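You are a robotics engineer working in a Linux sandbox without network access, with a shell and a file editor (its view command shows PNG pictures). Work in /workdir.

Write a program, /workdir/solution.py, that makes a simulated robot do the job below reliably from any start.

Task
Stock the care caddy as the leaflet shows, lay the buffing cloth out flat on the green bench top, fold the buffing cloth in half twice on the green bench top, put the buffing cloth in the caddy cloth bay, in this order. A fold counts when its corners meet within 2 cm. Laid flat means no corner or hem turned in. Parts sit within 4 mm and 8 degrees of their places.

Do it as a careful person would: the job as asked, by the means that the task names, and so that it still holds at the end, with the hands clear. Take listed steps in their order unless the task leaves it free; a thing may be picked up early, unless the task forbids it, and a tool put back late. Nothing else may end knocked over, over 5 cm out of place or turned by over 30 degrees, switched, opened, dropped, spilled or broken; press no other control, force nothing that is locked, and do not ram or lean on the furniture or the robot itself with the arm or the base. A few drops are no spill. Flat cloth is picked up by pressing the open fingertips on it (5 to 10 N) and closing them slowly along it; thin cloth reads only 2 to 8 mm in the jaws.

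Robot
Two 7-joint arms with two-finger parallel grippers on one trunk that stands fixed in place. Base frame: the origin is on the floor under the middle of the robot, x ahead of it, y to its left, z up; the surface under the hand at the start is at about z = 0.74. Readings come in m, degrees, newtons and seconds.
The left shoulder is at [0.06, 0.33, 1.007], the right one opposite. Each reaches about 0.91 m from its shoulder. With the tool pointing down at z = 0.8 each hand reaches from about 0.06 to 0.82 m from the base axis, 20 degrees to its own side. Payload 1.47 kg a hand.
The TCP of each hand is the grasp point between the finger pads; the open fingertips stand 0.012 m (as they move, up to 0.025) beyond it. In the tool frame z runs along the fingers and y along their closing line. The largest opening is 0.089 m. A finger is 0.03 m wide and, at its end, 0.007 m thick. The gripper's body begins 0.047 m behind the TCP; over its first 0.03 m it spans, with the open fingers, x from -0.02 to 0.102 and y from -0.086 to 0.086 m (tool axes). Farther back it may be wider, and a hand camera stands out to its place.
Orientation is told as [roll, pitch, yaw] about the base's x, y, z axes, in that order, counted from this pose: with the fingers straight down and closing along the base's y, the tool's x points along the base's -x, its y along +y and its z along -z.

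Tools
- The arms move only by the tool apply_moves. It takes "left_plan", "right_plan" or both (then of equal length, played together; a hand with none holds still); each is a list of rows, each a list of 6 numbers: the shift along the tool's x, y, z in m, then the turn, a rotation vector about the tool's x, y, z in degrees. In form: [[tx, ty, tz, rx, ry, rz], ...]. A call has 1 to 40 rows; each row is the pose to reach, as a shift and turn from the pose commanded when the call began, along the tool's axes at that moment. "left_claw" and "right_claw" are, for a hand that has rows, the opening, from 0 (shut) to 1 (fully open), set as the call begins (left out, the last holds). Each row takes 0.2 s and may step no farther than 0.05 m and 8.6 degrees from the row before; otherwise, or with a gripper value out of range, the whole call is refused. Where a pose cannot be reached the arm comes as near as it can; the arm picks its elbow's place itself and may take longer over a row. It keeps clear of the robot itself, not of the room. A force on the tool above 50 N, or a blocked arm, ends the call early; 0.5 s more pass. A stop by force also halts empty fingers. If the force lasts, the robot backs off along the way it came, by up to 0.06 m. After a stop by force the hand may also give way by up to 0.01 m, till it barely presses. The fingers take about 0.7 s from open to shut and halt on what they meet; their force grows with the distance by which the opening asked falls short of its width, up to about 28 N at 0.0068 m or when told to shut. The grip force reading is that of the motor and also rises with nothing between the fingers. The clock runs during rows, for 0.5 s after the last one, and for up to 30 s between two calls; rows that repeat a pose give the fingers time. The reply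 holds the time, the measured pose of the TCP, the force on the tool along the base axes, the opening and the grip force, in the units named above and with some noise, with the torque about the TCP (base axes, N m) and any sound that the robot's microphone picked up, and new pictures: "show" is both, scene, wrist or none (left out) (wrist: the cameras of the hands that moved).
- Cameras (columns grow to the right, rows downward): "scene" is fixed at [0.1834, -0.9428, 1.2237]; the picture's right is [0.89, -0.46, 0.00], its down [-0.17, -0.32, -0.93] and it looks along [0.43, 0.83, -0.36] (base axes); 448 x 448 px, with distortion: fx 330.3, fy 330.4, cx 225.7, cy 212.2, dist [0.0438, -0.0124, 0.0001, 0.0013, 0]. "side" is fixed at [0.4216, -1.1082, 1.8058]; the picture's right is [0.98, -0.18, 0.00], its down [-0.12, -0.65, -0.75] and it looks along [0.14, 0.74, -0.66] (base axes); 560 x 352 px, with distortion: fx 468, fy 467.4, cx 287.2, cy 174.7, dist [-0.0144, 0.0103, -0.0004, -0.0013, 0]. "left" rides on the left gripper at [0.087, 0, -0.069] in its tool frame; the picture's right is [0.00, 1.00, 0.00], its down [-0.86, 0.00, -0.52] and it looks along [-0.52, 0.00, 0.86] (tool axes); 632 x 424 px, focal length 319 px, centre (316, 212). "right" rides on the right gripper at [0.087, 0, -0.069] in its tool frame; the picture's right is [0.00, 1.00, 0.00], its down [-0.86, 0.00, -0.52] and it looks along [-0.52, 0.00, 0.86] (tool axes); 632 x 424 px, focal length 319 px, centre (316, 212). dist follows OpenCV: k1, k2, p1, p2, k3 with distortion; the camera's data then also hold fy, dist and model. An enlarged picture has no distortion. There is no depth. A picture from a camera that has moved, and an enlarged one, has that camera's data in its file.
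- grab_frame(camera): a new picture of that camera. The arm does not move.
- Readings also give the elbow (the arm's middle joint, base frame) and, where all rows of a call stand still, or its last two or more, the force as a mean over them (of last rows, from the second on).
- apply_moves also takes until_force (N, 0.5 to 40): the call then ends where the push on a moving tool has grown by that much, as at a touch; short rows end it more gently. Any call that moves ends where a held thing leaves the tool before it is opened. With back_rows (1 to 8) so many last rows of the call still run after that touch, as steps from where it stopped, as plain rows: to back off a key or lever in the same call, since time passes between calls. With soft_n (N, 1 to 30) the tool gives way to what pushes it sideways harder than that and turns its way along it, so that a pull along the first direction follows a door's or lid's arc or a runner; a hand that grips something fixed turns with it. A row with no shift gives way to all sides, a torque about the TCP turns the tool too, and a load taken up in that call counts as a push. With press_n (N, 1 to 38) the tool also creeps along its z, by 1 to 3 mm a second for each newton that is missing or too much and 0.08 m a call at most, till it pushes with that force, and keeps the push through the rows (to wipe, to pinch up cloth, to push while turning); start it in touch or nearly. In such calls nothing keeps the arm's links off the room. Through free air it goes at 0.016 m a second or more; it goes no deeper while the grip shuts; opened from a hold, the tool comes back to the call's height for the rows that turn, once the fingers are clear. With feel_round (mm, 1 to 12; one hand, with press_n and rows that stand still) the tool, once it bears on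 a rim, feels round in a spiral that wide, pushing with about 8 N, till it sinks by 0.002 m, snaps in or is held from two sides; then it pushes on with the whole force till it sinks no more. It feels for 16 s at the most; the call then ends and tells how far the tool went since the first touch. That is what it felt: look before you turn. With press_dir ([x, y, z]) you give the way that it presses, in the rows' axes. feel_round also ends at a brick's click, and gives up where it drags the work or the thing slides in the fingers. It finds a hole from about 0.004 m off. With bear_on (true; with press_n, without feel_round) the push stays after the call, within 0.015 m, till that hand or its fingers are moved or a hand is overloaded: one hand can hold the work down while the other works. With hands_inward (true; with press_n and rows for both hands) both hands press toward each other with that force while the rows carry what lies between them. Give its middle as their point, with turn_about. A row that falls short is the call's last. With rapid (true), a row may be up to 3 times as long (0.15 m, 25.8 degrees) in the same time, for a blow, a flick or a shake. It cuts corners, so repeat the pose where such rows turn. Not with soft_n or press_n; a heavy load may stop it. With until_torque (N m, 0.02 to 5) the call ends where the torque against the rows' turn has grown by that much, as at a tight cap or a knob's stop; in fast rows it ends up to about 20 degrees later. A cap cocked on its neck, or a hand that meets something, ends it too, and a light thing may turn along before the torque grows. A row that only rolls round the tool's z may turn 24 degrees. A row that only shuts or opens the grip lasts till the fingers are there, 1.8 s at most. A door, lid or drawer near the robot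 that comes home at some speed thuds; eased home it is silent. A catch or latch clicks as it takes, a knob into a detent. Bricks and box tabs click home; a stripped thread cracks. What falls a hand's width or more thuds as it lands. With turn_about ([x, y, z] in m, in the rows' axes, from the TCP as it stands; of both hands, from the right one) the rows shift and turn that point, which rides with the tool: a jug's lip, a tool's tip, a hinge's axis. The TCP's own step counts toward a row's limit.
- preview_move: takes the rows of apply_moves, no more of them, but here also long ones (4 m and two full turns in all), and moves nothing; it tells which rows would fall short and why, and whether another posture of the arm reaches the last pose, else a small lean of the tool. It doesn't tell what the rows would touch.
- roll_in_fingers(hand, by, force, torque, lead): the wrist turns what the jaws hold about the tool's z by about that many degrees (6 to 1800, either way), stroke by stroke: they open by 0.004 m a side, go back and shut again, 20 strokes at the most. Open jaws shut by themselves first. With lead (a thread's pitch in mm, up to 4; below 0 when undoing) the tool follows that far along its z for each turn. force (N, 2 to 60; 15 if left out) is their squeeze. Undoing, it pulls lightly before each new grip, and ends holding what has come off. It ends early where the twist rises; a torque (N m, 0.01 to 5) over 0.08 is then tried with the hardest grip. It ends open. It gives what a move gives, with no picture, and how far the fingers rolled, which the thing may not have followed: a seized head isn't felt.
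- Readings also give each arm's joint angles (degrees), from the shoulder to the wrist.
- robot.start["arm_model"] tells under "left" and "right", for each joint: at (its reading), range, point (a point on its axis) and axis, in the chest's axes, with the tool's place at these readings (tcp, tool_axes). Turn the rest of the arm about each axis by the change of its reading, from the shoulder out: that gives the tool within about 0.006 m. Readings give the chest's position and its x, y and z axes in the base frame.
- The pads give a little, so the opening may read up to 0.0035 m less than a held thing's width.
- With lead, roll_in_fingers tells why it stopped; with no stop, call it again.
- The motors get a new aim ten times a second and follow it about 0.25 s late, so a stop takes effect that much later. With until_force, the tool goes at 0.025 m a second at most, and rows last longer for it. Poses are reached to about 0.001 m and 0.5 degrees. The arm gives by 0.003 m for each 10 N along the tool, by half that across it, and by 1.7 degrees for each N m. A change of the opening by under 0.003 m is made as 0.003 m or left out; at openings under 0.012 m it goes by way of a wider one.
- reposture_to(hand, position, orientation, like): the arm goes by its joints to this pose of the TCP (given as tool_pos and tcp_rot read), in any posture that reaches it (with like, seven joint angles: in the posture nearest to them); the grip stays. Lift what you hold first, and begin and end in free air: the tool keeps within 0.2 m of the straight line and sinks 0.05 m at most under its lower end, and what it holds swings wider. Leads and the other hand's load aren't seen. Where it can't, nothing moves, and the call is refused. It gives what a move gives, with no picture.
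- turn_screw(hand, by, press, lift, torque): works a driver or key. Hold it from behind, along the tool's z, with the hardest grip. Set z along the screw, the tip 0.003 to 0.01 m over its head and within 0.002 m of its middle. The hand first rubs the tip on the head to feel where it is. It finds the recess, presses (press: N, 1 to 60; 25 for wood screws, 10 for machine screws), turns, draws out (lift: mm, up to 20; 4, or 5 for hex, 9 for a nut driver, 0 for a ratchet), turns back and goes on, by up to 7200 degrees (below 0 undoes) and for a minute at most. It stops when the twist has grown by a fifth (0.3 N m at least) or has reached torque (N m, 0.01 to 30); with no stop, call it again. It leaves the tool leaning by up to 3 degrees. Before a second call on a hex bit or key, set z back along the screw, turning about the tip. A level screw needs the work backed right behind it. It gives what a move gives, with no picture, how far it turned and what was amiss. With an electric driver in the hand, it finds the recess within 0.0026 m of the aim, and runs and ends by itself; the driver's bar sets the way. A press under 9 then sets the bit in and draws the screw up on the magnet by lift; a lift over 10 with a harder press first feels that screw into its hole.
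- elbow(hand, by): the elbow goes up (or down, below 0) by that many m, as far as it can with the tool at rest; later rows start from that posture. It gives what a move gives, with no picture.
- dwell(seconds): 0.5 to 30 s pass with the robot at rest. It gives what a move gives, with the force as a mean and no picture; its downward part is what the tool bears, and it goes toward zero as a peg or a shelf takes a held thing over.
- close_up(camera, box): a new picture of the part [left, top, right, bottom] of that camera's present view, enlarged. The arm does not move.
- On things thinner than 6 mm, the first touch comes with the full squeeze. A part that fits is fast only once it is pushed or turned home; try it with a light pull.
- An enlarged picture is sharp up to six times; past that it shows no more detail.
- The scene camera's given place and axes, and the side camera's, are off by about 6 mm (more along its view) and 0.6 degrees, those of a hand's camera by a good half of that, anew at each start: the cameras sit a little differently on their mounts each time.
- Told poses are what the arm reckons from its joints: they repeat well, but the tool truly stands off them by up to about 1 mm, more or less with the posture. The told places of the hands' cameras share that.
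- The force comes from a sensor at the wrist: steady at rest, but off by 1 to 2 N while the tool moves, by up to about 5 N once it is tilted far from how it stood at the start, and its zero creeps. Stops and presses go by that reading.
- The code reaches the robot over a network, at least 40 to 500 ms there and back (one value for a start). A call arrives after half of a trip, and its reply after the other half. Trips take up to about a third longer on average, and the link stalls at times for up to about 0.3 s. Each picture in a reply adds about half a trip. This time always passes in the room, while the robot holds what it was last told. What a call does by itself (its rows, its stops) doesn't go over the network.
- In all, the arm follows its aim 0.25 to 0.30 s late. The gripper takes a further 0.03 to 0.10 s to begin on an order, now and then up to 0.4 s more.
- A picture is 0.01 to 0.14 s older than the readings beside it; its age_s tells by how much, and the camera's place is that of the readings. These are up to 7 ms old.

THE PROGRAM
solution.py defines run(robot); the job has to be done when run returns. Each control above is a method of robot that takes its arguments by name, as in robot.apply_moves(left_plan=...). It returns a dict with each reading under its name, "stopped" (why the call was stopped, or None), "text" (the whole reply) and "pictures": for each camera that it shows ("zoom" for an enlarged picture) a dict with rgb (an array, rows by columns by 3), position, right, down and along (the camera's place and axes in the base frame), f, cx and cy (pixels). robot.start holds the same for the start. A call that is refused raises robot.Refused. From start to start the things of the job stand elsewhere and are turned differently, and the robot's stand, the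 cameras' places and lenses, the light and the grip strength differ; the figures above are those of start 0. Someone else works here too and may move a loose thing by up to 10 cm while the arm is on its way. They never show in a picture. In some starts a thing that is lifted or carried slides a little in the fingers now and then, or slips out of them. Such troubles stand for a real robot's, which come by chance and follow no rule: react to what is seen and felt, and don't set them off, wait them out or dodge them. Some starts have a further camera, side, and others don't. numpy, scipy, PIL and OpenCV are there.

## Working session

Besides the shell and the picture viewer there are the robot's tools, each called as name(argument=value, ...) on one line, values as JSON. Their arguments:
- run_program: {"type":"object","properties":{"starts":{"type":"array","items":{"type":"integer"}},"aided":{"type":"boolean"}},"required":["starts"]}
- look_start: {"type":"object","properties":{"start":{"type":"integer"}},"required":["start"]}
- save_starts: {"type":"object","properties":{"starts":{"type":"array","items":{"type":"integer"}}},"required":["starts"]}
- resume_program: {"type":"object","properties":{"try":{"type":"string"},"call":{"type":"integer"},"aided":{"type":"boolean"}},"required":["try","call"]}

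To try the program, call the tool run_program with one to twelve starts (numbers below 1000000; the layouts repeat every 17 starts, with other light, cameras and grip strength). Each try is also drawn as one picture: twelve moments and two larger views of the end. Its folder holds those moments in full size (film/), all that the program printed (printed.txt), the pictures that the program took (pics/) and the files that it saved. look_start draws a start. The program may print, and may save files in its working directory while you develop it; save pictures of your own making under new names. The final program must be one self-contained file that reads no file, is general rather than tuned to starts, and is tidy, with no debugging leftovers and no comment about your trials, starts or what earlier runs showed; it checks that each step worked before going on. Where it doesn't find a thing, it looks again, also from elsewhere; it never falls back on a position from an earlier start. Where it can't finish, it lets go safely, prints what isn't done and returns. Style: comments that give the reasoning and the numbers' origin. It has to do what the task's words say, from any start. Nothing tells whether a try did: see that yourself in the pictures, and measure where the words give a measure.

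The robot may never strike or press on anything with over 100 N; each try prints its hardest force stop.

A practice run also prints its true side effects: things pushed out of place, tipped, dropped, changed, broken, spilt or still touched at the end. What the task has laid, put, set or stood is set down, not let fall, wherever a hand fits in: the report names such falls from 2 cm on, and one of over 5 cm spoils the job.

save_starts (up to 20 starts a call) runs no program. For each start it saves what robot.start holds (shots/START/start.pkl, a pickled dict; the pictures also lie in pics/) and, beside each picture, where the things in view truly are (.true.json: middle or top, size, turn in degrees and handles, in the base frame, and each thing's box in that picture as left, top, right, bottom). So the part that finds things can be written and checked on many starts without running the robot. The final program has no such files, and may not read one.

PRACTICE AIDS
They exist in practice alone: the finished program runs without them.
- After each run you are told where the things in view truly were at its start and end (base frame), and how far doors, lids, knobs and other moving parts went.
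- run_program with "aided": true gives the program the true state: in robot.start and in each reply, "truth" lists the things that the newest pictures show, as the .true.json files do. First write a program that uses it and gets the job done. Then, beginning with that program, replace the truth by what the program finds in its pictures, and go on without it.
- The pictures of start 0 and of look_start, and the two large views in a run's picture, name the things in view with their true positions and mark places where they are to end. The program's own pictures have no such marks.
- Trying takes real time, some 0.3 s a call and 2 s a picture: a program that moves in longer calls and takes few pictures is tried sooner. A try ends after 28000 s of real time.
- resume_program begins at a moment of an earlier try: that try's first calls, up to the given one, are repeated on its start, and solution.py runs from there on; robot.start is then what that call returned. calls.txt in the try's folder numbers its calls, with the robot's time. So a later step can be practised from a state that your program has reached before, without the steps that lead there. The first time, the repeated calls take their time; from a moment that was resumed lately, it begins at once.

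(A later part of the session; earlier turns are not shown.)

```bash
cd /workdir && sed -n 656,700p dev/g_cloth.py; cat dev/d_bench.py
```

```text
        twists = [self.twist(tip, line) for tip in tips]
        closings = [self.closing(tip, line, askew) + twist for tip, twist in zip(tips, twists)]
        pinches = [outline.bite(tip.point, closing, self.BITE) for tip, closing in zip(tips, closings)]
        if any(point is None for point in pinches):
            return None
        points = self.lay_points([at(point, BENCH) for point in pinches], *course)
        close = np.linalg.norm(pinches[1] - pinches[0]) < 0.215 and askew == 0      # upright, the wrists need that much
        routes = {}
        for hand, closing, twist, partner in zip(HANDS[::-1], closings[::-1], twists[::-1], (line + 180, line)):
            lean = {"partner": partner + twist, "least": 10} if close else {}
            routes[hand] = self.routes(hand, points[hand], closing, wrap(-90 - line) - twist, **lean)
            if not routes[hand]:
                return None
        return self.plan(routes)

    def lay_out(self, outline):
        """Take a hem in both hands, draw it taut, and lay the cloth down. False if no hem shows or none is in reach."""
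        for a, b in self.pairs(outline)[:5]:
            way = heading(180 * (cross2(b.point - a.point, outline.centre - a.point) < 0))
            for askew, course in itertools.product((0, 45), self.courses(way)):
                plan = self.lay_plan(outline, (a, b), askew, course)
                if plan is not None:
                    self.debug("chose", [], a.point, b.point, (a.merit, b.merit), (askew / 1e3, way[0] / 1e3, abs(course[1] - course[0])))
                    self.spent += [a.point, b.point]
                    # Where it lies double, a light pinch may get the top layer alone, and the rest falls open.
                    opened = outline.area > 0.6 * SIDE ** 2
                    if self.pinch(*plan, self.PRESS if opened else self.LIGHT):
                        self.opened, self.joins = opened, 0
                        self.cornered = [hand for merit, hand in sorted(zip((a.merit, b.merit), HANDS)) if merit > 0.5 and not opened]
                        self.stretch_and_lay(plan[0])
                    return True
        return False

    def stretch_and_lay(self, paths):
        """Lift the cloth; the left hand draws it taut, as far as the wall lets it; then both lay it
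        down. Unless they have a hem between them, a hand that has a corner keeps its hold."""
        rig, (pos, rot) = self.rig, paths["left"][3]
        self.moved(self.middle)
        self.way = heading(180 * (paths["right"][-1][0][0] < paths["right"][3][0][0]))

        def widened(by):
            return {"left": [(p + (0, by, 0), r) for p, r in paths["left"][3:]], "right": paths["right"][3:]}

        def possible(paths):
            return all(self.clear(pose, 0.02) for pose in paths["left"][-3:]) and rig.rehearse(paths, choices=4)


# ---------------------------------------------------------------------------
# What is known of the room, and getting about in it
# ---------------------------------------------------------------------------
HOVER = 0.90        # TCP height at which the fingertips clear the tallest bottle by 0.02 m


class Bench:
    """Looks round, keeps track of the things, and takes the hands from place to place."""

    def __init__(self, robot):
        self.rig = Rig(robot)
        self.steps = leaflet_steps()
        self.parts = sum(self.steps, [])
        self.caddy = self.leaflet = self.front = None
        self.views = [hand_view(self.rig, hand, robot.start) for hand in HANDS]
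        self.map_room()

    # -- the room ---------------------------------------------------------------
    def map_room(self):
        """The bench's edges, the leaflet and the caddy, from the pictures so far."""
        front, left = green_edges(self.views)
        self.front = self.front if front is None else front
        if left is not None:
            self.rig.wall_y = left - 0.012      # the edge is good to that much
        self.leaflet = Leaflet.find(self.views)
        self.rig.obstacles = [] if self.leaflet is None else Leaflet.blocks(self.leaflet)
        self.caddy = self.caddy or Caddy.find(self.views)

    def get_ready(self):
        """The hands start with joint 7 near its end, where the elbows would swing out. The left elbow has
        to pass the upright to get to its place; with the hand high and well out, that swings it least."""
        rig = self.rig
        rig.play({"left": [(at((0.48, rig.pose("left")[0][1]), 1.07), attitude(150))],
                  "right": [(rig.pose("right")[0], attitude(-120))]})
        for hand in HANDS:
            rig.swing_elbow(hand)

    def look_round(self):
        """Get the arms ready, find the caddy and measure the cameras' mounts on it."""
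        rig = self.rig
        self.get_ready()
        if rig.wall_y is None:
            self.views.append(self.look_from("left", [(rig.pose("left")[0], attitude(90))]))
            self.map_room()
        self.park("left")
        for spot in ((0.55, -0.15), (0.55, 0.1), (0.5, -0.4)):
            if self.caddy is None:
                self.views.append(self.overview("right", spot, 0.42))
                self.map_room()
        if self.caddy is None:
            raise Failed("the caddy is not to be seen")
        self.calibrate()
        self.views.append(self.overview("right", self.caddy.point((-0.10, 0.06), BENCH), 0.42))
        self.map_room()
        for part in self.parts:
            best = 0.0
            for view in self.views[::-1]:
                pose, value = part.find(view, self.mask(view, part), self.floor()) if best < 0.6 else (None, 0)
                if pose is not None and value > best:
                    part.pose, best = pose, value

    def calibrate(self):
        """Pockets leave 1 mm of play and the camera's place is told to 3.5 mm only.
        Seen from three sides, the caddy's edges give both its pose and that error."""
        centre = self.caddy.point((0, -0.08), HOVER + 0.01)
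        azimuth = bearing(centre - self.rig.chain["right"].shoulder)
        views = [self.look_from("right", [self.leant("right", centre - back * heading(yaw), attitude(yaw))
                                          for back in (0.0, 0.03, -0.03, 0.06)])
                 for yaw in azimuth + np.array([290, 180, 70])]
        self.caddy = Caddy.find(views, self.caddy.pose[:2])
        if self.caddy is None:
            raise Failed("the caddy is not to be seen")
        self.caddy.fit(views)
        self.rig.mount["right"] = self.caddy.fit(views, mount=np.zeros(6))
        self.views[HANDS.index("right")].seat(self.rig.mount["right"])
        self.views += views

    # -- getting about ----------------------------------------------------------
    def leant(self, hand, pos, rot):
        """The pose, with the fingers leant outward (or, close by, inward) as
        far as the arm's reach needs; or None."""
        outward = at(pos - self.rig.chain[hand].shoulder, 0)
        for lean in np.radians([0, 10, 20, 30]) * np.sign(np.linalg.norm(outward) - 0.45):
            pose = pos, turn(np.cross(unit(outward), UP), lean) @ rot
            if self.rig.fits(hand, [pose]):
                return pose
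        return None

    def travel(self, hand, pose, **options):
        """Go to a pose above the things on the bench; if the straight way is barred,
        by way of a point where the arm and the wrist are in the middle of their ranges."""
        rig, shoulder = self.rig, self.rig.chain[hand].shoulder
        pos, rot = rig.pose(hand)
        # Toward the middle of its reach an arm always has more room.
        ease = unit(at(pos - shoulder, 0)) * np.sign(0.5 - np.linalg.norm((pos - shoulder)[:2]))
        if pos[2] < HOVER - 0.05:
            rig.insist({hand: [self.leant(hand, at(pos, HOVER), rot) or (at(pos, HOVER), rot)]},
                       {hand: [(at(pos + 0.08 * ease, HOVER), rot)]})

        def via(end, height):
            azimuth = bearing(end[0] - shoulder)
            point = at(shoulder + 0.42 * heading(azimuth), max(end[0][2], height))
            point[1] = min(point[1], (rig.wall_y or 1) - 0.2)
            return point, attitude(azimuth + 180)

        for _ in range(3):
            usual = rig.swing_elbow(hand, tolerance=25 if hand == "right" else 60)
            start = rig.pose(hand)
            paths = [[pose]] + [[via(end, height) for end in ends] + [pose]
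                                for height in (0.98, 1.12) for ends in ([pose], [start], [start, pose])]
            path = next((path for path in paths if usual and rig.prepare({hand: path})), None)
            if path is not None or not rig.fits(hand, [pose]):
                break
            # It is boxed in at the edge of its range.
            print("   BOXED", hand)
            middle = via(start, 1.1)[0], attitude(bearing(-start[1][:, 0]))
            rig.insist({hand: [between(start, middle, 0.5, 0)[:2]]}, {hand: [(start[0] + 0.08 * ease, start[1])]},
                       step=0.015, degrees=4)
        reply = rig.play({hand: path or [pose]}, **options)
        if reply["stopped"] or np.linalg.norm(rig.pose(hand)[0] - pose[0]) > 0.01:
            raise Failed(f"the {hand} hand did not get to {np.round(pose[0], 3)}")

    def park(self, hand):
        """Out of the other hand's way and sight."""
        y = min(0.48, (self.rig.wall_y or 0.45) - 0.11) if hand == "left" else -0.42
        pos = np.array([0.38, y, 1.0])
        if np.linalg.norm(self.rig.pose(hand)[0] - pos) > 0.02:
            self.travel(hand, (pos, attitude(180)), grip=0.03)
            self.rig.swing_elbow(hand, tolerance=30)

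    def stand_back(self):
        """Park both hands. Either may be in the other's way at first."""
        for hand in ("right", "left") * 2:
            with contextlib.suppress(Failed, self.rig.robot.Refused):
                self.park(hand)

    def look_from(self, hand, poses):
        """A picture from the first of these poses that the arm can take."""
        for pose in poses:
            if pose is not None and self.rig.fits(hand, [pose]):
                self.travel(hand, pose, hold=1)
                return hand_view(self.rig, hand)
        raise Failed(f"the {hand} hand cannot get its camera there")

    def overview(self, hand, spot, height, yaws=(180, 150, 210, 120, 240), lean=18):
        """A picture from `height` above the bench, nearly straight down on the spot."""
        poses = []
        for back in (0.0, 0.05, 0.1, 0.15):
            for yaw in yaws:
                rot = attitude(yaw, lean, yaw + 180)
                eye = at(spot, BENCH + height) - (back, 0, 0)
                poses.append((eye - rot @ CAMERA_AT, rot))
        return self.look_from(hand, poses)

    # -- the things -------------------------------------------------------------
    def floor(self, near=None, radius=0.0):
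        """Points 4 mm apart where a loose part can be: on the bench, on the caddy or in its bay."""
        points = level_grid(*REACHED, 0.004, BENCH).reshape(-1, 3)
        if near is not None:
            points = points[np.linalg.norm(points[:, :2] - near[:2], axis=1) < radius]
        # The bench goes on 0.02 m in front of its green top.
        keep = ((points[:, 0] > (self.front or 0) - 0.015) & (points[:, 1] < (self.rig.wall_y or 1))
                & (np.abs(points[:, 1] - self.caddy.pose[1] - 0.1) < 0.5))
        for block in self.rig.obstacles:
            keep &= block.distance(points) > 0.006
        points[:, 2] = self.caddy.height(points)
        return points[keep]

    def mask(self, view, but=None):
        """The picture without the leaflet, and without the parts that stand in front of `but`."""
        def away(part):
            return np.inf if part is None or part.pose is None else np.linalg.norm((part.pose[0] - view.pos)[:2])

        bodies = [block.points() for block in self.rig.obstacles]
        if but is not None and but.shape.main in ("grey", "white") and self.front is not None:
            # Past the bench's front, the room's floor is grey too, and the robot's own stand is white.
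            bodies.append(level_grid((self.front - 0.62, -1), (self.front, 1), 0.04, BENCH).reshape(-1, 3))
        for part in self.parts:
            if away(part) < away(but):
                bodies += part.shape.bodies(*part.pose)
        return view.without(bodies, margin=2)

    def note_parts(self, view, parts, fallen=False):
        """Update these parts' poses from a picture; gives those that it shows."""
        shown = []
        for part in parts:
            mask, found = self.mask(view, part), (None, 0)
            if part.pose is not None:
                middle = part.block().centre
                found = part.find(view, mask, self.floor(middle, 0.012), not part.upright())
            if found[0] is None:
                found = max((part.find(view, mask, self.floor(), f) for f in {False, fallen}), key=lambda r: r[1])
            if found[0] is not None:
                part.pose, part.sure, part.askew = *found, False
                shown.append(part)
        return shown

    def hunt(self, part, last=None):
        """Look for a part, standing or fallen, from one place after another."""
        last = last if part.pose is None else part.pose[0]
        part.pose, guesses = None, []
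        spots = [self.caddy.point(xy, BENCH) for xy in ((-0.15, -0.08), (-0.1, 0.25), (0.05, -0.15))]
        for yaws in ((180, 150, 210), (100, 120, 80), (270, 250, 290)):
            for spot in ([] if last is None else [last + 0.09 * heading(yaws[0] + 180)]) + spots:
                try:
                    view = self.overview("right", spot, 0.34, yaws, lean=8)
                except Failed:
                    continue
                self.note_parts(view, [p for p in self.parts if p is not part and not p.seated])
                if self.note_parts(view, [part], fallen=True):
                    return self.look_closer(part)
                guesses += [part.find(view, self.mask(view, part), self.floor(), fallen, 0.12) for fallen in (False, True)]
        # Leaning on something, it fits no stance well; but it shows best in the same place from several sides.
        guesses = [(value, pose, part.shape.block(*pose).centre) for pose, value in guesses if pose is not None]
        support = [value + sum(v for v, _, other in guesses if np.linalg.norm((other - centre)[:2]) < 0.025) for value, _, centre in guesses]
        if max(support, default=0) < 0.9:
            raise Failed(f"the {part.name} is not to be seen")
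        part.pose, part.askew = guesses[np.argmax(support)][1], True

    def look_closer(self, part):
        """From above, a part that stands may look much like one that lies, and one on the caddy like one
        beside it. A close picture from another side settles that."""
        middle = part.block().centre
        with contextlib.suppress(Failed):
            view = self.look_from("right", [self.leant("right", at(middle, HOVER + 0.015), attitude(yaw)) for yaw in (230, 130, 180)])
            pose, _ = max((part.find(view, self.mask(view, part), self.floor(middle, 0.05), fallen) for fallen in (False, True)),
                          key=lambda found: found[1])
            part.pose = part.pose if pose is None else pose

    def top(self, but):
        """The height of the highest thing other than that part."""
        return max([Caddy.TOP] + [part.levels()[1] for part in self.parts if part is not but and part.pose is not None])

    def clearance(self, points, poses, but=None):
        """The least distance of these points, taken to each of the poses, from the
        other things. The caddy and the bench count 0.01 m more: nothing there tips over."""
        points = np.vstack([pos + points @ rot.T for pos, rot in poses])
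        blocks = self.rig.obstacles + [p.block() for p in self.parts if p is not but and p.pose is not None]
        firm = min(self.caddy.distance(points).min(), points[:, 2].min() - BENCH)
        return min([block.distance(points).min() for block in blocks] + [firm + 0.01 * (firm > 0.001)])

    def free_spots(self, part):
        """A few places on the green top, near the part, that are well clear of everything else."""
        points = level_grid((self.front + 0.05, self.caddy.pose[1] - 0.2),
                            (self.caddy.pose[0] + 0.05, self.caddy.pose[1] + 0.35), 0.02, BENCH).reshape(-1, 3)
        blocks = self.rig.obstacles + [p.block() for p in self.parts if p is not part and p.pose is not None]
        cloth = points[sum(view.sample(view.paint("orange"), view.project(points)) for view in self.views) > 0.5]
        room = np.min([block.distance(points) for block in blocks + [self.caddy]]
                      + [points[:, 0] - self.front, cdist(points, cloth).min(1, initial=1) - 0.01], 0)
        merit = np.minimum(room, 0.07) - 0.1 * np.linalg.norm(points - part.pose[0], axis=1)
        spots = []
        for point in points[np.argsort(-merit)]:
            if len(spots) < 4 and all(np.linalg.norm(point - spot) > 0.05 for spot in spots):
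                spots.append(point)
        return spots

    def recheck_caddy(self, view):
        """Fit the caddy's pose afresh to a close picture. False, with the caddy
        found anew, if it is not where it was."""
        filled, mask = [p.key for p in self.parts if p.seated], self.mask(view)
        fresh = Caddy(self.caddy.pose)
        fresh.fit([view], [mask], filled)
        if fresh.misfit > 0.6:
            fresh = Caddy.find([view], self.caddy.pose[:2]) or fresh
            fresh.fit([view], [mask], filled)
        moved = np.linalg.norm((fresh.pose - self.caddy.pose) * (1, 1, 0.1))
        self.misfit = fresh.misfit
        if fresh.misfit < 0.6:
            self.caddy = fresh
            for part in self.parts:
                part.pose = part.seat(fresh) if part.seated else part.pose
        return moved < 0.004 or fresh.misfit > 0.6

    def check_caddy(self):
        """Look whether someone has moved the caddy; if so, look again where it is now."""
        self.park("left")
        for _ in range(3):
            if self.recheck_caddy(self.overview("right", self.caddy.point((0, 0), BENCH), 0.38)):
                return

    def shows_seated(self, view, part):
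        """Whether the part's edges above the rim are where they are when it stands in its pocket."""
        seat, mask = part.seat(self.caddy), self.mask(view, part)
        pose, agreed = part.refine(view, mask, seat, 0.004, part.depth + 0.001)
        likeness = part.shape.likeness(view, pose[0][None], pose[1], mask, part.depth + 0.001)[0]
        print('     seat',part.key,(pose[0]-seat[0])*1e3,round(agreed,2),round(likeness,2))
        return agreed > 0.4 and likeness > 0.2 and np.linalg.norm(pose[0] - seat[0]) < 0.0025
```

```bash
cd /workdir && cat dev/e_stock.py
```

```text
# ---------------------------------------------------------------------------
# Stocking the caddy. The right hand does it all: only it reaches the pockets.
# ---------------------------------------------------------------------------
class Grasp:
    """A way to hold a part: the hand turned by `yaw` about the part's axis and
    tipped by `pitch` about its closing line, which leaves the pads flat on it.
    `pos` and `rot` are the hand's pose in the part's frame."""

    PLAY = 0.011        # the jaws come down this much wider than the part

    def __init__(self, part, yaw, pitch, low=False):
        shape = part.shape
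        hold = max(shape.height - 0.06, 0.003) if low else part.hold       # 0.06 m is what the jaws take in
        self.part, self.yaw, self.pitch = part, yaw, pitch
        self.width = 2 * (shape.radius + np.abs(heading(yaw + 90)[:2]) @ shape.core)
        self.rot = attitude(yaw, pitch, yaw + 180)
        tip = tip_length(self.width)
        if part.upright():
            # The middle of what the pads touch lies on the part's axis, and no
            # corner of a fingertip (0.016 m from its middle) comes lower than `hold`.
            behind = min(0.02, (shape.height - hold) / 2)
            height = hold + behind * -self.rot[2, 2] + 0.016 * abs(self.rot[2, 0])
            self.pos = height * UP - (tip - behind) * self.rot[:, 2]
        else:
            # On a part that lies, the lower corner of the fingertips stops 2 mm
            # over what it lies on (a part's own x then points down).
            rise = 0.002 + 0.016 * abs(self.rot[0, 0]) - shape.radius - shape.core[0]
            along = max(shape.height / 2, min(shape.height - 0.025, 0.05))      # room for the hand when it is stood up
            self.pos = np.array([-max(rise, -0.012), 0, along]) - tip * self.rot[:, 2]
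        self.origin = None      # at the moment it was taken: a picture, the hand's pose and the part's
        self.home = None        # the hand's pose that puts the part down on a free place

    def hand_at(self, foot, axes):
        return foot + axes @ self.pos, axes @ self.rot

    def part_at(self, pos, rot):
        axes = rot @ self.rot.T
        return pos - axes @ self.pos, axes

    def correct(self, hand, part):
        """Take these poses of the hand and of the part for the grasp."""
        self.pos, self.rot = (hand[0] - part[0]) @ part[1], part[1].T @ hand[1]

    def points(self):
        """The part's surface in the tool's frame."""
        mesh = self.part.shape.mesh[:, ::4]
        mesh = np.concatenate([mesh] + [mesh[:-1] + s * np.diff(mesh, axis=0) for s in (0.25, 0.5, 0.75)])
        return (mesh.reshape(-1, 3) - self.pos) @ self.rot


class Stocker:
    ENOUGH = 0.012      # more clearance than this is no better

    def __init__(self, bench):
        self.bench, self.rig = bench, bench.rig
        self.grasp = None       # while the jaws are shut on a part
        self.balks = 0          # how often in a row a part was not as it had seemed from afar

    def stock(self):
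        """Fill the pockets in the leaflet's order. A part that slips, or that
        someone moves, is looked for and taken afresh."""
        for part in self.bench.parts:
            tries = 0
            while tries < 20 and not part.seated:
                try:
                    tries += 1
                    self.stow(part)
                except (Failed, self.rig.robot.Refused) as trouble:
                    print(f"With the {part.name}: {trouble}.")
                    self.put_back()
                    self.bench.stand_back()
                    part.pose, part.seated, tries = None, False, tries + 3
            if not part.seated:
                raise Failed(f"the {part.name} is not in its pocket")

    def stow(self, part):
        """One move that brings a part nearer to its pocket."""
        bench = self.bench
        if part.pose is None:
            bench.hunt(part)
        # It may have dropped into its pocket, or half way.
        if part.over_pocket(bench.caddy) and self.check_seat(part, 2):
            return
        grasp = None if part.askew or part.over_pocket(bench.caddy) or self.balks > 2 else self.plan(part)
        if grasp is None:
            self.shift(part)
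        elif not self.pick(grasp):
            self.balks += 1
        elif not (self.insert(grasp) if part.upright() else self.stand_up(grasp)):
            last = self.rig.pose("right")[0]
            self.put_back()
            bench.hunt(part, last)
        elif part.over_pocket(bench.caddy):
            self.check_seat(part, 1)

    # -- choosing how to hold and turn --------------------------------------------
    def choose(self, part, options, opening):
        """Of (key, hand pose) options, the key of the one that is clearest of
        the neighbours and, that given, the least turn away; None if none fits."""
        points, now, rated = hand_points(opening), self.rig.pose("right")[1], []
        for key, pose in options:
            room = min(self.bench.clearance(points, [pose], part), self.ENOUGH)
            rated.append((room - 0.0006 * np.linalg.norm(rotvec(now.T @ pose[1])), room, key, pose))
        for _, room, key, (pos, rot) in sorted(rated, key=lambda r: -r[0]):
            if room > 0.0015 and self.rig.fits("right", [(pos, rot), (pos + 0.04 * UP, rot)]):
                return key
        return None

    def goal(self, grasp):
        """Where the part is to go, as a pose: into its pocket, turned in any way
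        that fits; a fallen part is first stood on a free spot of the bench."""
        part, caddy = grasp.part, self.bench.caddy
        if part.upright():
            foot, axes = part.seat(caddy)
            poses = [(foot, axes @ turn(UP, a)) for a in np.radians(np.arange(0, 360, 10 if part.round else 180))]
        else:
            spots = self.bench.free_spots(part)
            poses = [(foot, turn(UP, a)) for foot in spots for a in np.radians(np.arange(0, 360, 20))]
        return self.choose(part, [(pose, grasp.hand_at(*pose)) for pose in poses], grasp.width + 0.007)

    def grasps(self, part, pitches, play=Grasp.PLAY, low=False):
        """One after another, the grasps that fit where the part is; those pitches are for one that lies."""
        if part.upright():
            yaws = range(0, 360, 10 if part.round else 90)
            choices = [[(yaw, pitch) for yaw in yaws for pitch in {size, -size}] for size in (0, 12, 24, 36)]
        else:
            choices = [[(0, -size), (180, size)] for size in pitches]
        for choice in choices:
            grasps = [Grasp(part, *angles, low) for angles in choice]
            for width in sorted({round(g.width, 4) for g in grasps}):
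                options = [(g, g.hand_at(*part.pose)) for g in grasps if round(g.width, 4) == width]
                for _ in range(2):
                    grasp = self.choose(part, options, width + play)
                    if grasp is None:
                        break
                    yield grasp
                    options = [option for option in options if option[0] is not grasp]

    def plan(self, part):
        """A grasp that fits both where the part is and where it is to go; or None. To stand
        a part up, the hand takes about half of the quarter turn before it, and half after."""
        return next((grasp for grasp in self.grasps(part, (55, 65, 45, 75)) if self.goal(grasp) is not None), None)

    def plan_shift(self, part):
        """A grasp, the opening for it, and the hand's pose that puts the part on a free spot, turned so that `plan` succeeds; or None."""
        (foot, axes), base = part.pose, at(part.block().centre, part.levels()[0])
        grasps = [(grasp, grasp.width + play) for play in (0.026, 0.017, 0.008)
                  for grasp in itertools.islice(self.grasps(part, (90, 70, 110), play, low=True), 2)]
        for spot, angle in itertools.product(self.bench.free_spots(part), np.radians([0, 45, -45, 90, -90, 135, -135, 180])):
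            part.pose = spot + turn(UP, angle) @ (foot - base), turn(UP, angle) @ axes
            goals = ((grasp, opening, grasp.hand_at(*part.pose)) for grasp, opening in grasps)
            found = next((goal for goal in goals if self.choose(part, [(goal, goal[2])], goal[1])), None)
            good, part.pose = found and self.plan(part), (foot, axes)
            if good:
                return found
        return None

    # -- picking ----------------------------------------------------------------
    def over(self, pose, height=HOVER):
        pose = at(pose[0], max(height, pose[0][2] + 0.03)), pose[1]
        return self.bench.leant("right", *pose) or pose

    def descend(self, grasp, opening):
        """Quickly to just over the part, then round it, slowly enough to stop
        at a touch. Gives the pose over it, and whether the hand was stopped."""
        rig, part = self.rig, grasp.part
        pos, rot = grasp.hand_at(*part.pose)
        above = at(pos, part.levels()[1] + tip_length(opening) + 0.012), rot
        rig.play({"right": [self.over((pos, rot), rig.pose("right")[0][2]), above]})
        return above, rig.go("right", pos, rot, step=0.01, until_force=5)["stopped"]

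    def shift(self, part):
        """Move a part that lies askew, or cannot be taken properly where it is, to a free spot of the bench."""
        bench, rig, self.balks = self.bench, self.rig, 0
        plan = self.plan_shift(part)
        if plan is None:
            return self.drag(part)
        grasp, opening, goal = plan
        print("     shift", part.key, grasp.yaw, grasp.pitch, opening, goal[0] * 1e3)
        bench.travel("right", self.over(grasp.hand_at(*part.pose)), grip=opening)
        if self.descend(grasp, opening)[1]:
            rig.go("right", rig.pose("right")[0] + 0.002 * UP)
        rig.grip("right", 0.0)
        self.grasp, grasp.home = grasp, goal
        self.put_back()
        bench.hunt(part, goal[0])

    def drag(self, part):
        """Where a wall or a neighbour leaves no room for a finger, the shut
        fingertips are pressed on the part and draw it into the open."""
        bench, rig, (foot, axes), (low, high) = self.bench, self.rig, part.pose, part.levels()
        shadow = foot + part.shape.surface[0][::10] @ axes.T
        shadow[:, 2] = Caddy.TOP
        others = [other.block() for other in bench.parts if other is not part and other.pose is not None]
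        if low < Caddy.TOP - 0.002:
            others.append(bench.caddy)

        def room(shift):
            """How far it would be from the others and the bench's edge; staying on its level counts for 0.02 m."""
            points = shadow + shift
            level = np.mean(bench.caddy.height(points) == bench.caddy.height(part.block().centre))
            return min([points[:, 0].min() - bench.front] + [other.distance(points).min() for other in others]) + 0.02 * level

        shift = max((0.035 * heading(a) for a in range(0, 360, 20)), key=lambda shift: room(shift / 2) + room(shift))
        top = at(part.block().centre - shift / 5, high)
        poses = [(top - tip_length(0.0) * rot[:, 2], rot) for lean in (0, 15) for toward in range(0, 360, 90 if lean else 360)
                 for rot in (attitude(yaw, lean, toward) for yaw in range(0, 360, 30))]
        poses = [pose for pose in poses if bench.clearance(hand_points(0.0), [(pose[0] + shift, pose[1])], part) > 0.003]
        pose = self.choose(part, [(pose, pose) for pose in poses], 0.0)
        if pose is None or high - low > 0.04:
            raise Failed("the hand cannot get at it")
        print("     drag", part.key, shift * 1e3)
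        bench.travel("right", self.over(pose), grip=0.0)
        rig.go("right", pose[0] + 0.025 * UP, pose[1])
        rig.go("right", pose[0] - 0.002 * UP, pose[1], step=0.005, until_force=3)
        rig.go("right", rig.pose("right")[0] + shift, step=0.005, press_n=3, anyway=True)
        self.release(0.0)
        bench.hunt(part)

    def pick(self, grasp):
        """Take the part. False if it is not where it was, or the way is not clear any more."""
        bench, rig, part = self.bench, self.rig, grasp.part
        opening, before = grasp.width + Grasp.PLAY, part.pose
        pos, rot = grasp.hand_at(*before)
        back = pos + (HOVER - pos[2]) / rot[2, 2] * rot[:, 2]       # from there a tipped hand has the part in sight too
        bench.travel("right", bench.leant("right", back, rot) or self.over((pos, rot)), grip=opening, hold=1)
        # After a balk it has only just been seen from elsewhere, and it is checked once more before the jaws shut.
        if part not in bench.note_parts(hand_view(rig, "right"), [p for p in bench.parts if not p.seated]) and not self.balks:
            bench.hunt(part)
            return False
        if part.pose[1][:, 0] @ before[1][:, 0] < -0.7:      # the eraser looks alike from both ends
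            part.pose = part.pose[0], turn(UP, np.pi) @ part.pose[1]
        pos, rot = grasp.hand_at(*part.pose)
        if (np.linalg.norm(part.pose[0] - before[0]) > 0.012 or np.abs(part.pose[1] - before[1]).max() > 0.3
                or bench.clearance(hand_points(opening), [(pos, rot)], part) < 0.0012):
            return False
        above, stopped = self.descend(grasp, opening)
        view = hand_view(rig, "right")
        pose, agreed = part.refine(view, view.free, part.pose, 0.005)
        self.debug0(locals())
        if not stopped and agreed > 0.3 and np.linalg.norm(pose[0] - part.pose[0]) < 0.003:
            rig.grip("right", 0.0)
            if abs(rig.opening("right") - grasp.width + 0.0015) < 0.004:
                self.note_grasp(grasp, (pose[0] + part.pose[0]) / 2)
                return True
            rig.grip("right", opening)
        rig.go("right", *above)
        return False

    def note_grasp(self, grasp, foot):
        """Record how the part sits in the jaws, which have drawn it to their middle."""
        part, (pos, rot) = grasp.part, self.rig.pose("right")
        closing, axes = at(rot[:, 1], 0), part.pose[1]
        if not (part.round and part.upright()):
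            axes = turn(UP, np.radians(bearing(closing) - bearing(axes @ grasp.rot[:, 1]))) @ axes
        foot = foot + closing * ((pos - foot) @ closing)
        # The pocket will be judged by the camera, so the middle is taken as that sees it.
        view = hand_view(self.rig, "right")
        shift = part.shape.fit(view, lambda v: (foot + v[0] * closing, axes), [0.0], view.free, prior=300)[0]
        part.pose = foot + np.clip(shift[0], -0.001, 0.001) * closing, axes
        grasp.correct((pos, rot), part.pose)
        grasp.origin, grasp.home = (view, (pos, rot), part.pose), (pos, rot)
        self.grasp, self.balks = grasp, 0
        self.dy = shift[0]

    def holds(self, grasp, view):
        """Whether the part is still held well enough; the grasp is brought up to date.
        The camera rides with the hand, so unless the part has slid or turned between
        the pads, its edges and print are on the same pixels as when it was taken."""
        rig, shape = self.rig, grasp.part.shape
        if abs(rig.opening("right") - grasp.width + 0.0015) > 0.004:
            return False
        first, (pos, rot), (foot, axes) = grasp.origin
        pivot = pos + (tip_length(grasp.width) - 0.012) * rot[:, 2]
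        points, normals = foot + shape.surface[0] @ axes.T, shape.surface[1] @ axes.T
        points = points[(((first.pos - points) * normals).sum(1) > 0)
                        & (first.sample(first.free, first.project(points)) > 0.99)]
        before, after = first.sample(first.edges(), first.project(points)), view.edges()
        before = unit(before - before.mean())

        def moved(values):
            tipped = turn(rot[:, 1], values[1])
            return tipped, pivot - tipped @ (pivot + values[0] * axes[:, 2])

        def score(rows):
            pixels = first.project(np.array([points @ r.T + p for r, p in map(moved, rows)], np.float32))
            seen = view.sample(after, pixels)
            seen -= seen.mean(1, keepdims=True)
            return seen @ before / np.maximum(np.linalg.norm(seen, axis=1), 1e-6)

        trials = level_grid((-0.003, -0.2), (0.016, 0.2), (0.001, 0.02), 0).reshape(-1, 3)[:, :2]
        values, match = climb(score, trials[np.argmax(score(trials))], (0.0005, 0.01))
        still = score(np.zeros((1, 2)))[0]
        self.debug(locals())
        if match < still + 0.1:
            values = np.zeros(2)
        # A plain part has few edges of its own, so a poor match counts against it only the first time.
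        if match < (0.2 if grasp.part.doubted else 0.4) or values[0] > 0.014 or abs(values[1]) > 0.19:
            grasp.part.doubted = True
            return False
        tipped, shift = moved(values)
        grasp.correct((pos, rot), (tipped @ foot + shift, tipped @ axes))
        return True

    # -- carrying and putting down ------------------------------------------------
    def carry(self, grasp, goal):
        """Take the part to that pose, as low as the other things allow: it falls less if it slips."""
        bench, rig = self.bench, self.rig
        start, end = rig.pose("right"), grasp.hand_at(*goal)
        points = np.vstack([hand_points(grasp.width, 0.016), grasp.points()])
        needed = min(0.8 * bench.clearance(points, [end], grasp.part), self.ENOUGH)
        for raised in np.arange(0.006, 0.15, 0.012):
            path = [bench.leant("right", at(start[0], max(start[0][2], end[0][2] + raised)), start[1]),
                    bench.leant("right", end[0] + raised * UP, end[1]), end]
            lifted = None if None in path else rig.way({"right": path[:1]}, lenient=True)[1]
            spins = lifted and rig.way({"right": path[1:]}, lifted, lenient=True)[0]
            print("     carry",round(raised,3),[p is None for p in path],spins) if spins is None else 0
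            if spins is not None:
                rows = rig.rows({"right": path[0]}, {"right": path[1:2]}, 0.008, 4.0, spins)["right"]
                if bench.clearance(points, rows, grasp.part) >= min(needed, 0.8 * bench.clearance(points, path[:1], grasp.part)):
                    return not (rig.go("right", *path[0], step=0.02)["stopped"]
                                or rig.play({"right": path[1:]}, step=0.03, hold=1)["stopped"])
        return False

    def insert(self, grasp):
        """Carry the part to its pocket and lower it in. False if it is still in the hand, or lost."""
        bench, rig, part = self.bench, self.rig, grasp.part
        goal = self.goal(grasp)
        if goal is None or not self.carry(grasp, (at(goal[0], Caddy.TOP + 0.016), goal[1])):
            print('     no carry',goal is None)
            return False
        # Pocket and part are seen by one camera from the same distance, so its errors and the arm's drop out.
        view = hand_view(rig, "right")
        if not self.holds(grasp, view):
            return False
        part.pose = grasp.part_at(*rig.pose("right"))
        if not bench.recheck_caddy(view):
            return False
        seat, axes = part.seat(bench.caddy)[0], goal[1]
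        if not part.round:
            axes = bench.caddy.axes() @ turn(UP, np.pi * (axes[:, 0] @ bench.caddy.axes()[:, 0] < 0))
        # The hand wanders by about 0.5 mm, so a part that catches on the rim gets a second
        # try at the same place, and then at places round it, as far apart as the pocket's play.
        misses = [np.zeros(3)] * 2 + [0.0015 * heading(a) for a in (0, 180, 60, 240, 120, 300)]
        for miss in misses + [0.003 * heading(a) for a in range(0, 360, 45)]:
            above, down = (grasp.hand_at(at(seat + miss, z), axes) for z in (Caddy.TOP + 0.003, seat[2] - 0.003))
            rig.play({"right": [(at(rig.pose("right")[0], max(above[0][2], rig.pose("right")[0][2])), above[1]),
                                above]}, step=0.02)
            rig.go("right", *down, step=0.005, until_force=5)
            self.debug2(locals())
            if rig.opening("right") < grasp.width - 0.006:
                return False
            # On the rim the rounded foot sinks by 4 mm at most.
            if grasp.part_at(*rig.pose("right"))[0][2] < Caddy.TOP - 0.008:
                self.release(grasp.width + 0.007)
                part.pose = seat, axes
                return True
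        return False

    def stand_up(self, grasp):
        """Turn a fallen part upright in the air and stand it on the bench."""
        rig, part = self.rig, grasp.part
        goal = self.goal(grasp)
        if goal is None:
            return False
        end, high = grasp.hand_at(*goal), self.bench.top(part) + part.shape.height / 2 + 0.04
        for pose in (self.over(rig.pose("right"), high), self.over(end, high), (end[0] + 0.02 * UP, end[1])):
            if not rig.prepare({"right": [pose]}) or rig.play({"right": [pose]}, step=0.025)["stopped"]:
                return False
        rig.go("right", end[0] - 0.005 * UP, end[1], step=0.005, until_force=4)
        self.release(grasp.width + 0.014)
        part.pose = goal
        return True

    def release(self, opening):
        """Open, and draw the hand straight up off the part."""
        self.rig.grip("right", opening)
        (pos, rot), self.grasp = self.rig.pose("right"), None
        self.rig.insist({"right": [(pos + 0.04 * UP, rot), self.over((pos, rot), HOVER + 0.015)]}, hold=1)

    def put_back(self):
        """Set whatever is still in the jaws down on a free place. It may hang
        far lower than it was taken, so the hand feels its way down."""
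        rig, grasp = self.rig, self.grasp
        if grasp is None:
            return
        (pos, rot), home = rig.pose("right"), grasp.home
        if np.linalg.norm((pos - home[0])[:2]) > 0.005 and rig.opening("right") > 0.005:
            if home[0][0] < self.bench.front + 0.045:       # from there it could topple off the bench
                places = [(at(spot, home[0][2]), home[1]) for spot in self.bench.free_spots(grasp.part)]
                home = self.choose(grasp.part, zip(places, places), grasp.width + Grasp.PLAY) or home
            high = max(self.bench.top(grasp.part) + grasp.part.shape.height * grasp.part.upright(), pos[2]) + 0.045
            for path in ([self.over((pos, rot), high)], [self.over(home, high)], [(home[0] + 0.04 * UP, home[1])]):
                if rig.opening("right") > 0.005:
                    rig.insist({"right": path}, step=0.025)
        if rig.opening("right") > 0.005:
            rig.insist({"right": [(home[0] - 0.008 * UP, home[1])]}, step=0.01, until_force=4)
        grasp.part.pose = None
        self.release(max(rig.opening("right"), grasp.width) + Grasp.PLAY)

    def check_seat(self, part, proofs):
        """Whether the part stands in its pocket, as seen from so many sides; if not, find where it is."""
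        bench, rig = self.bench, self.rig
        for yaw in (None, 200, 100, 290)[proofs - 1:]:
            part.pose, part.seated = part.seat(bench.caddy), True
            if yaw is not None:
                bench.travel("right", self.over((part.pose[0], attitude(yaw)), HOVER + 0.015), grip=0.05, hold=1)
            view = hand_view(rig, "right")
            bench.recheck_caddy(view)
            proofs -= bench.shows_seated(view, part)
            if not proofs:
                return True
        part.seated = False
        bench.hunt(part)
        return False
```

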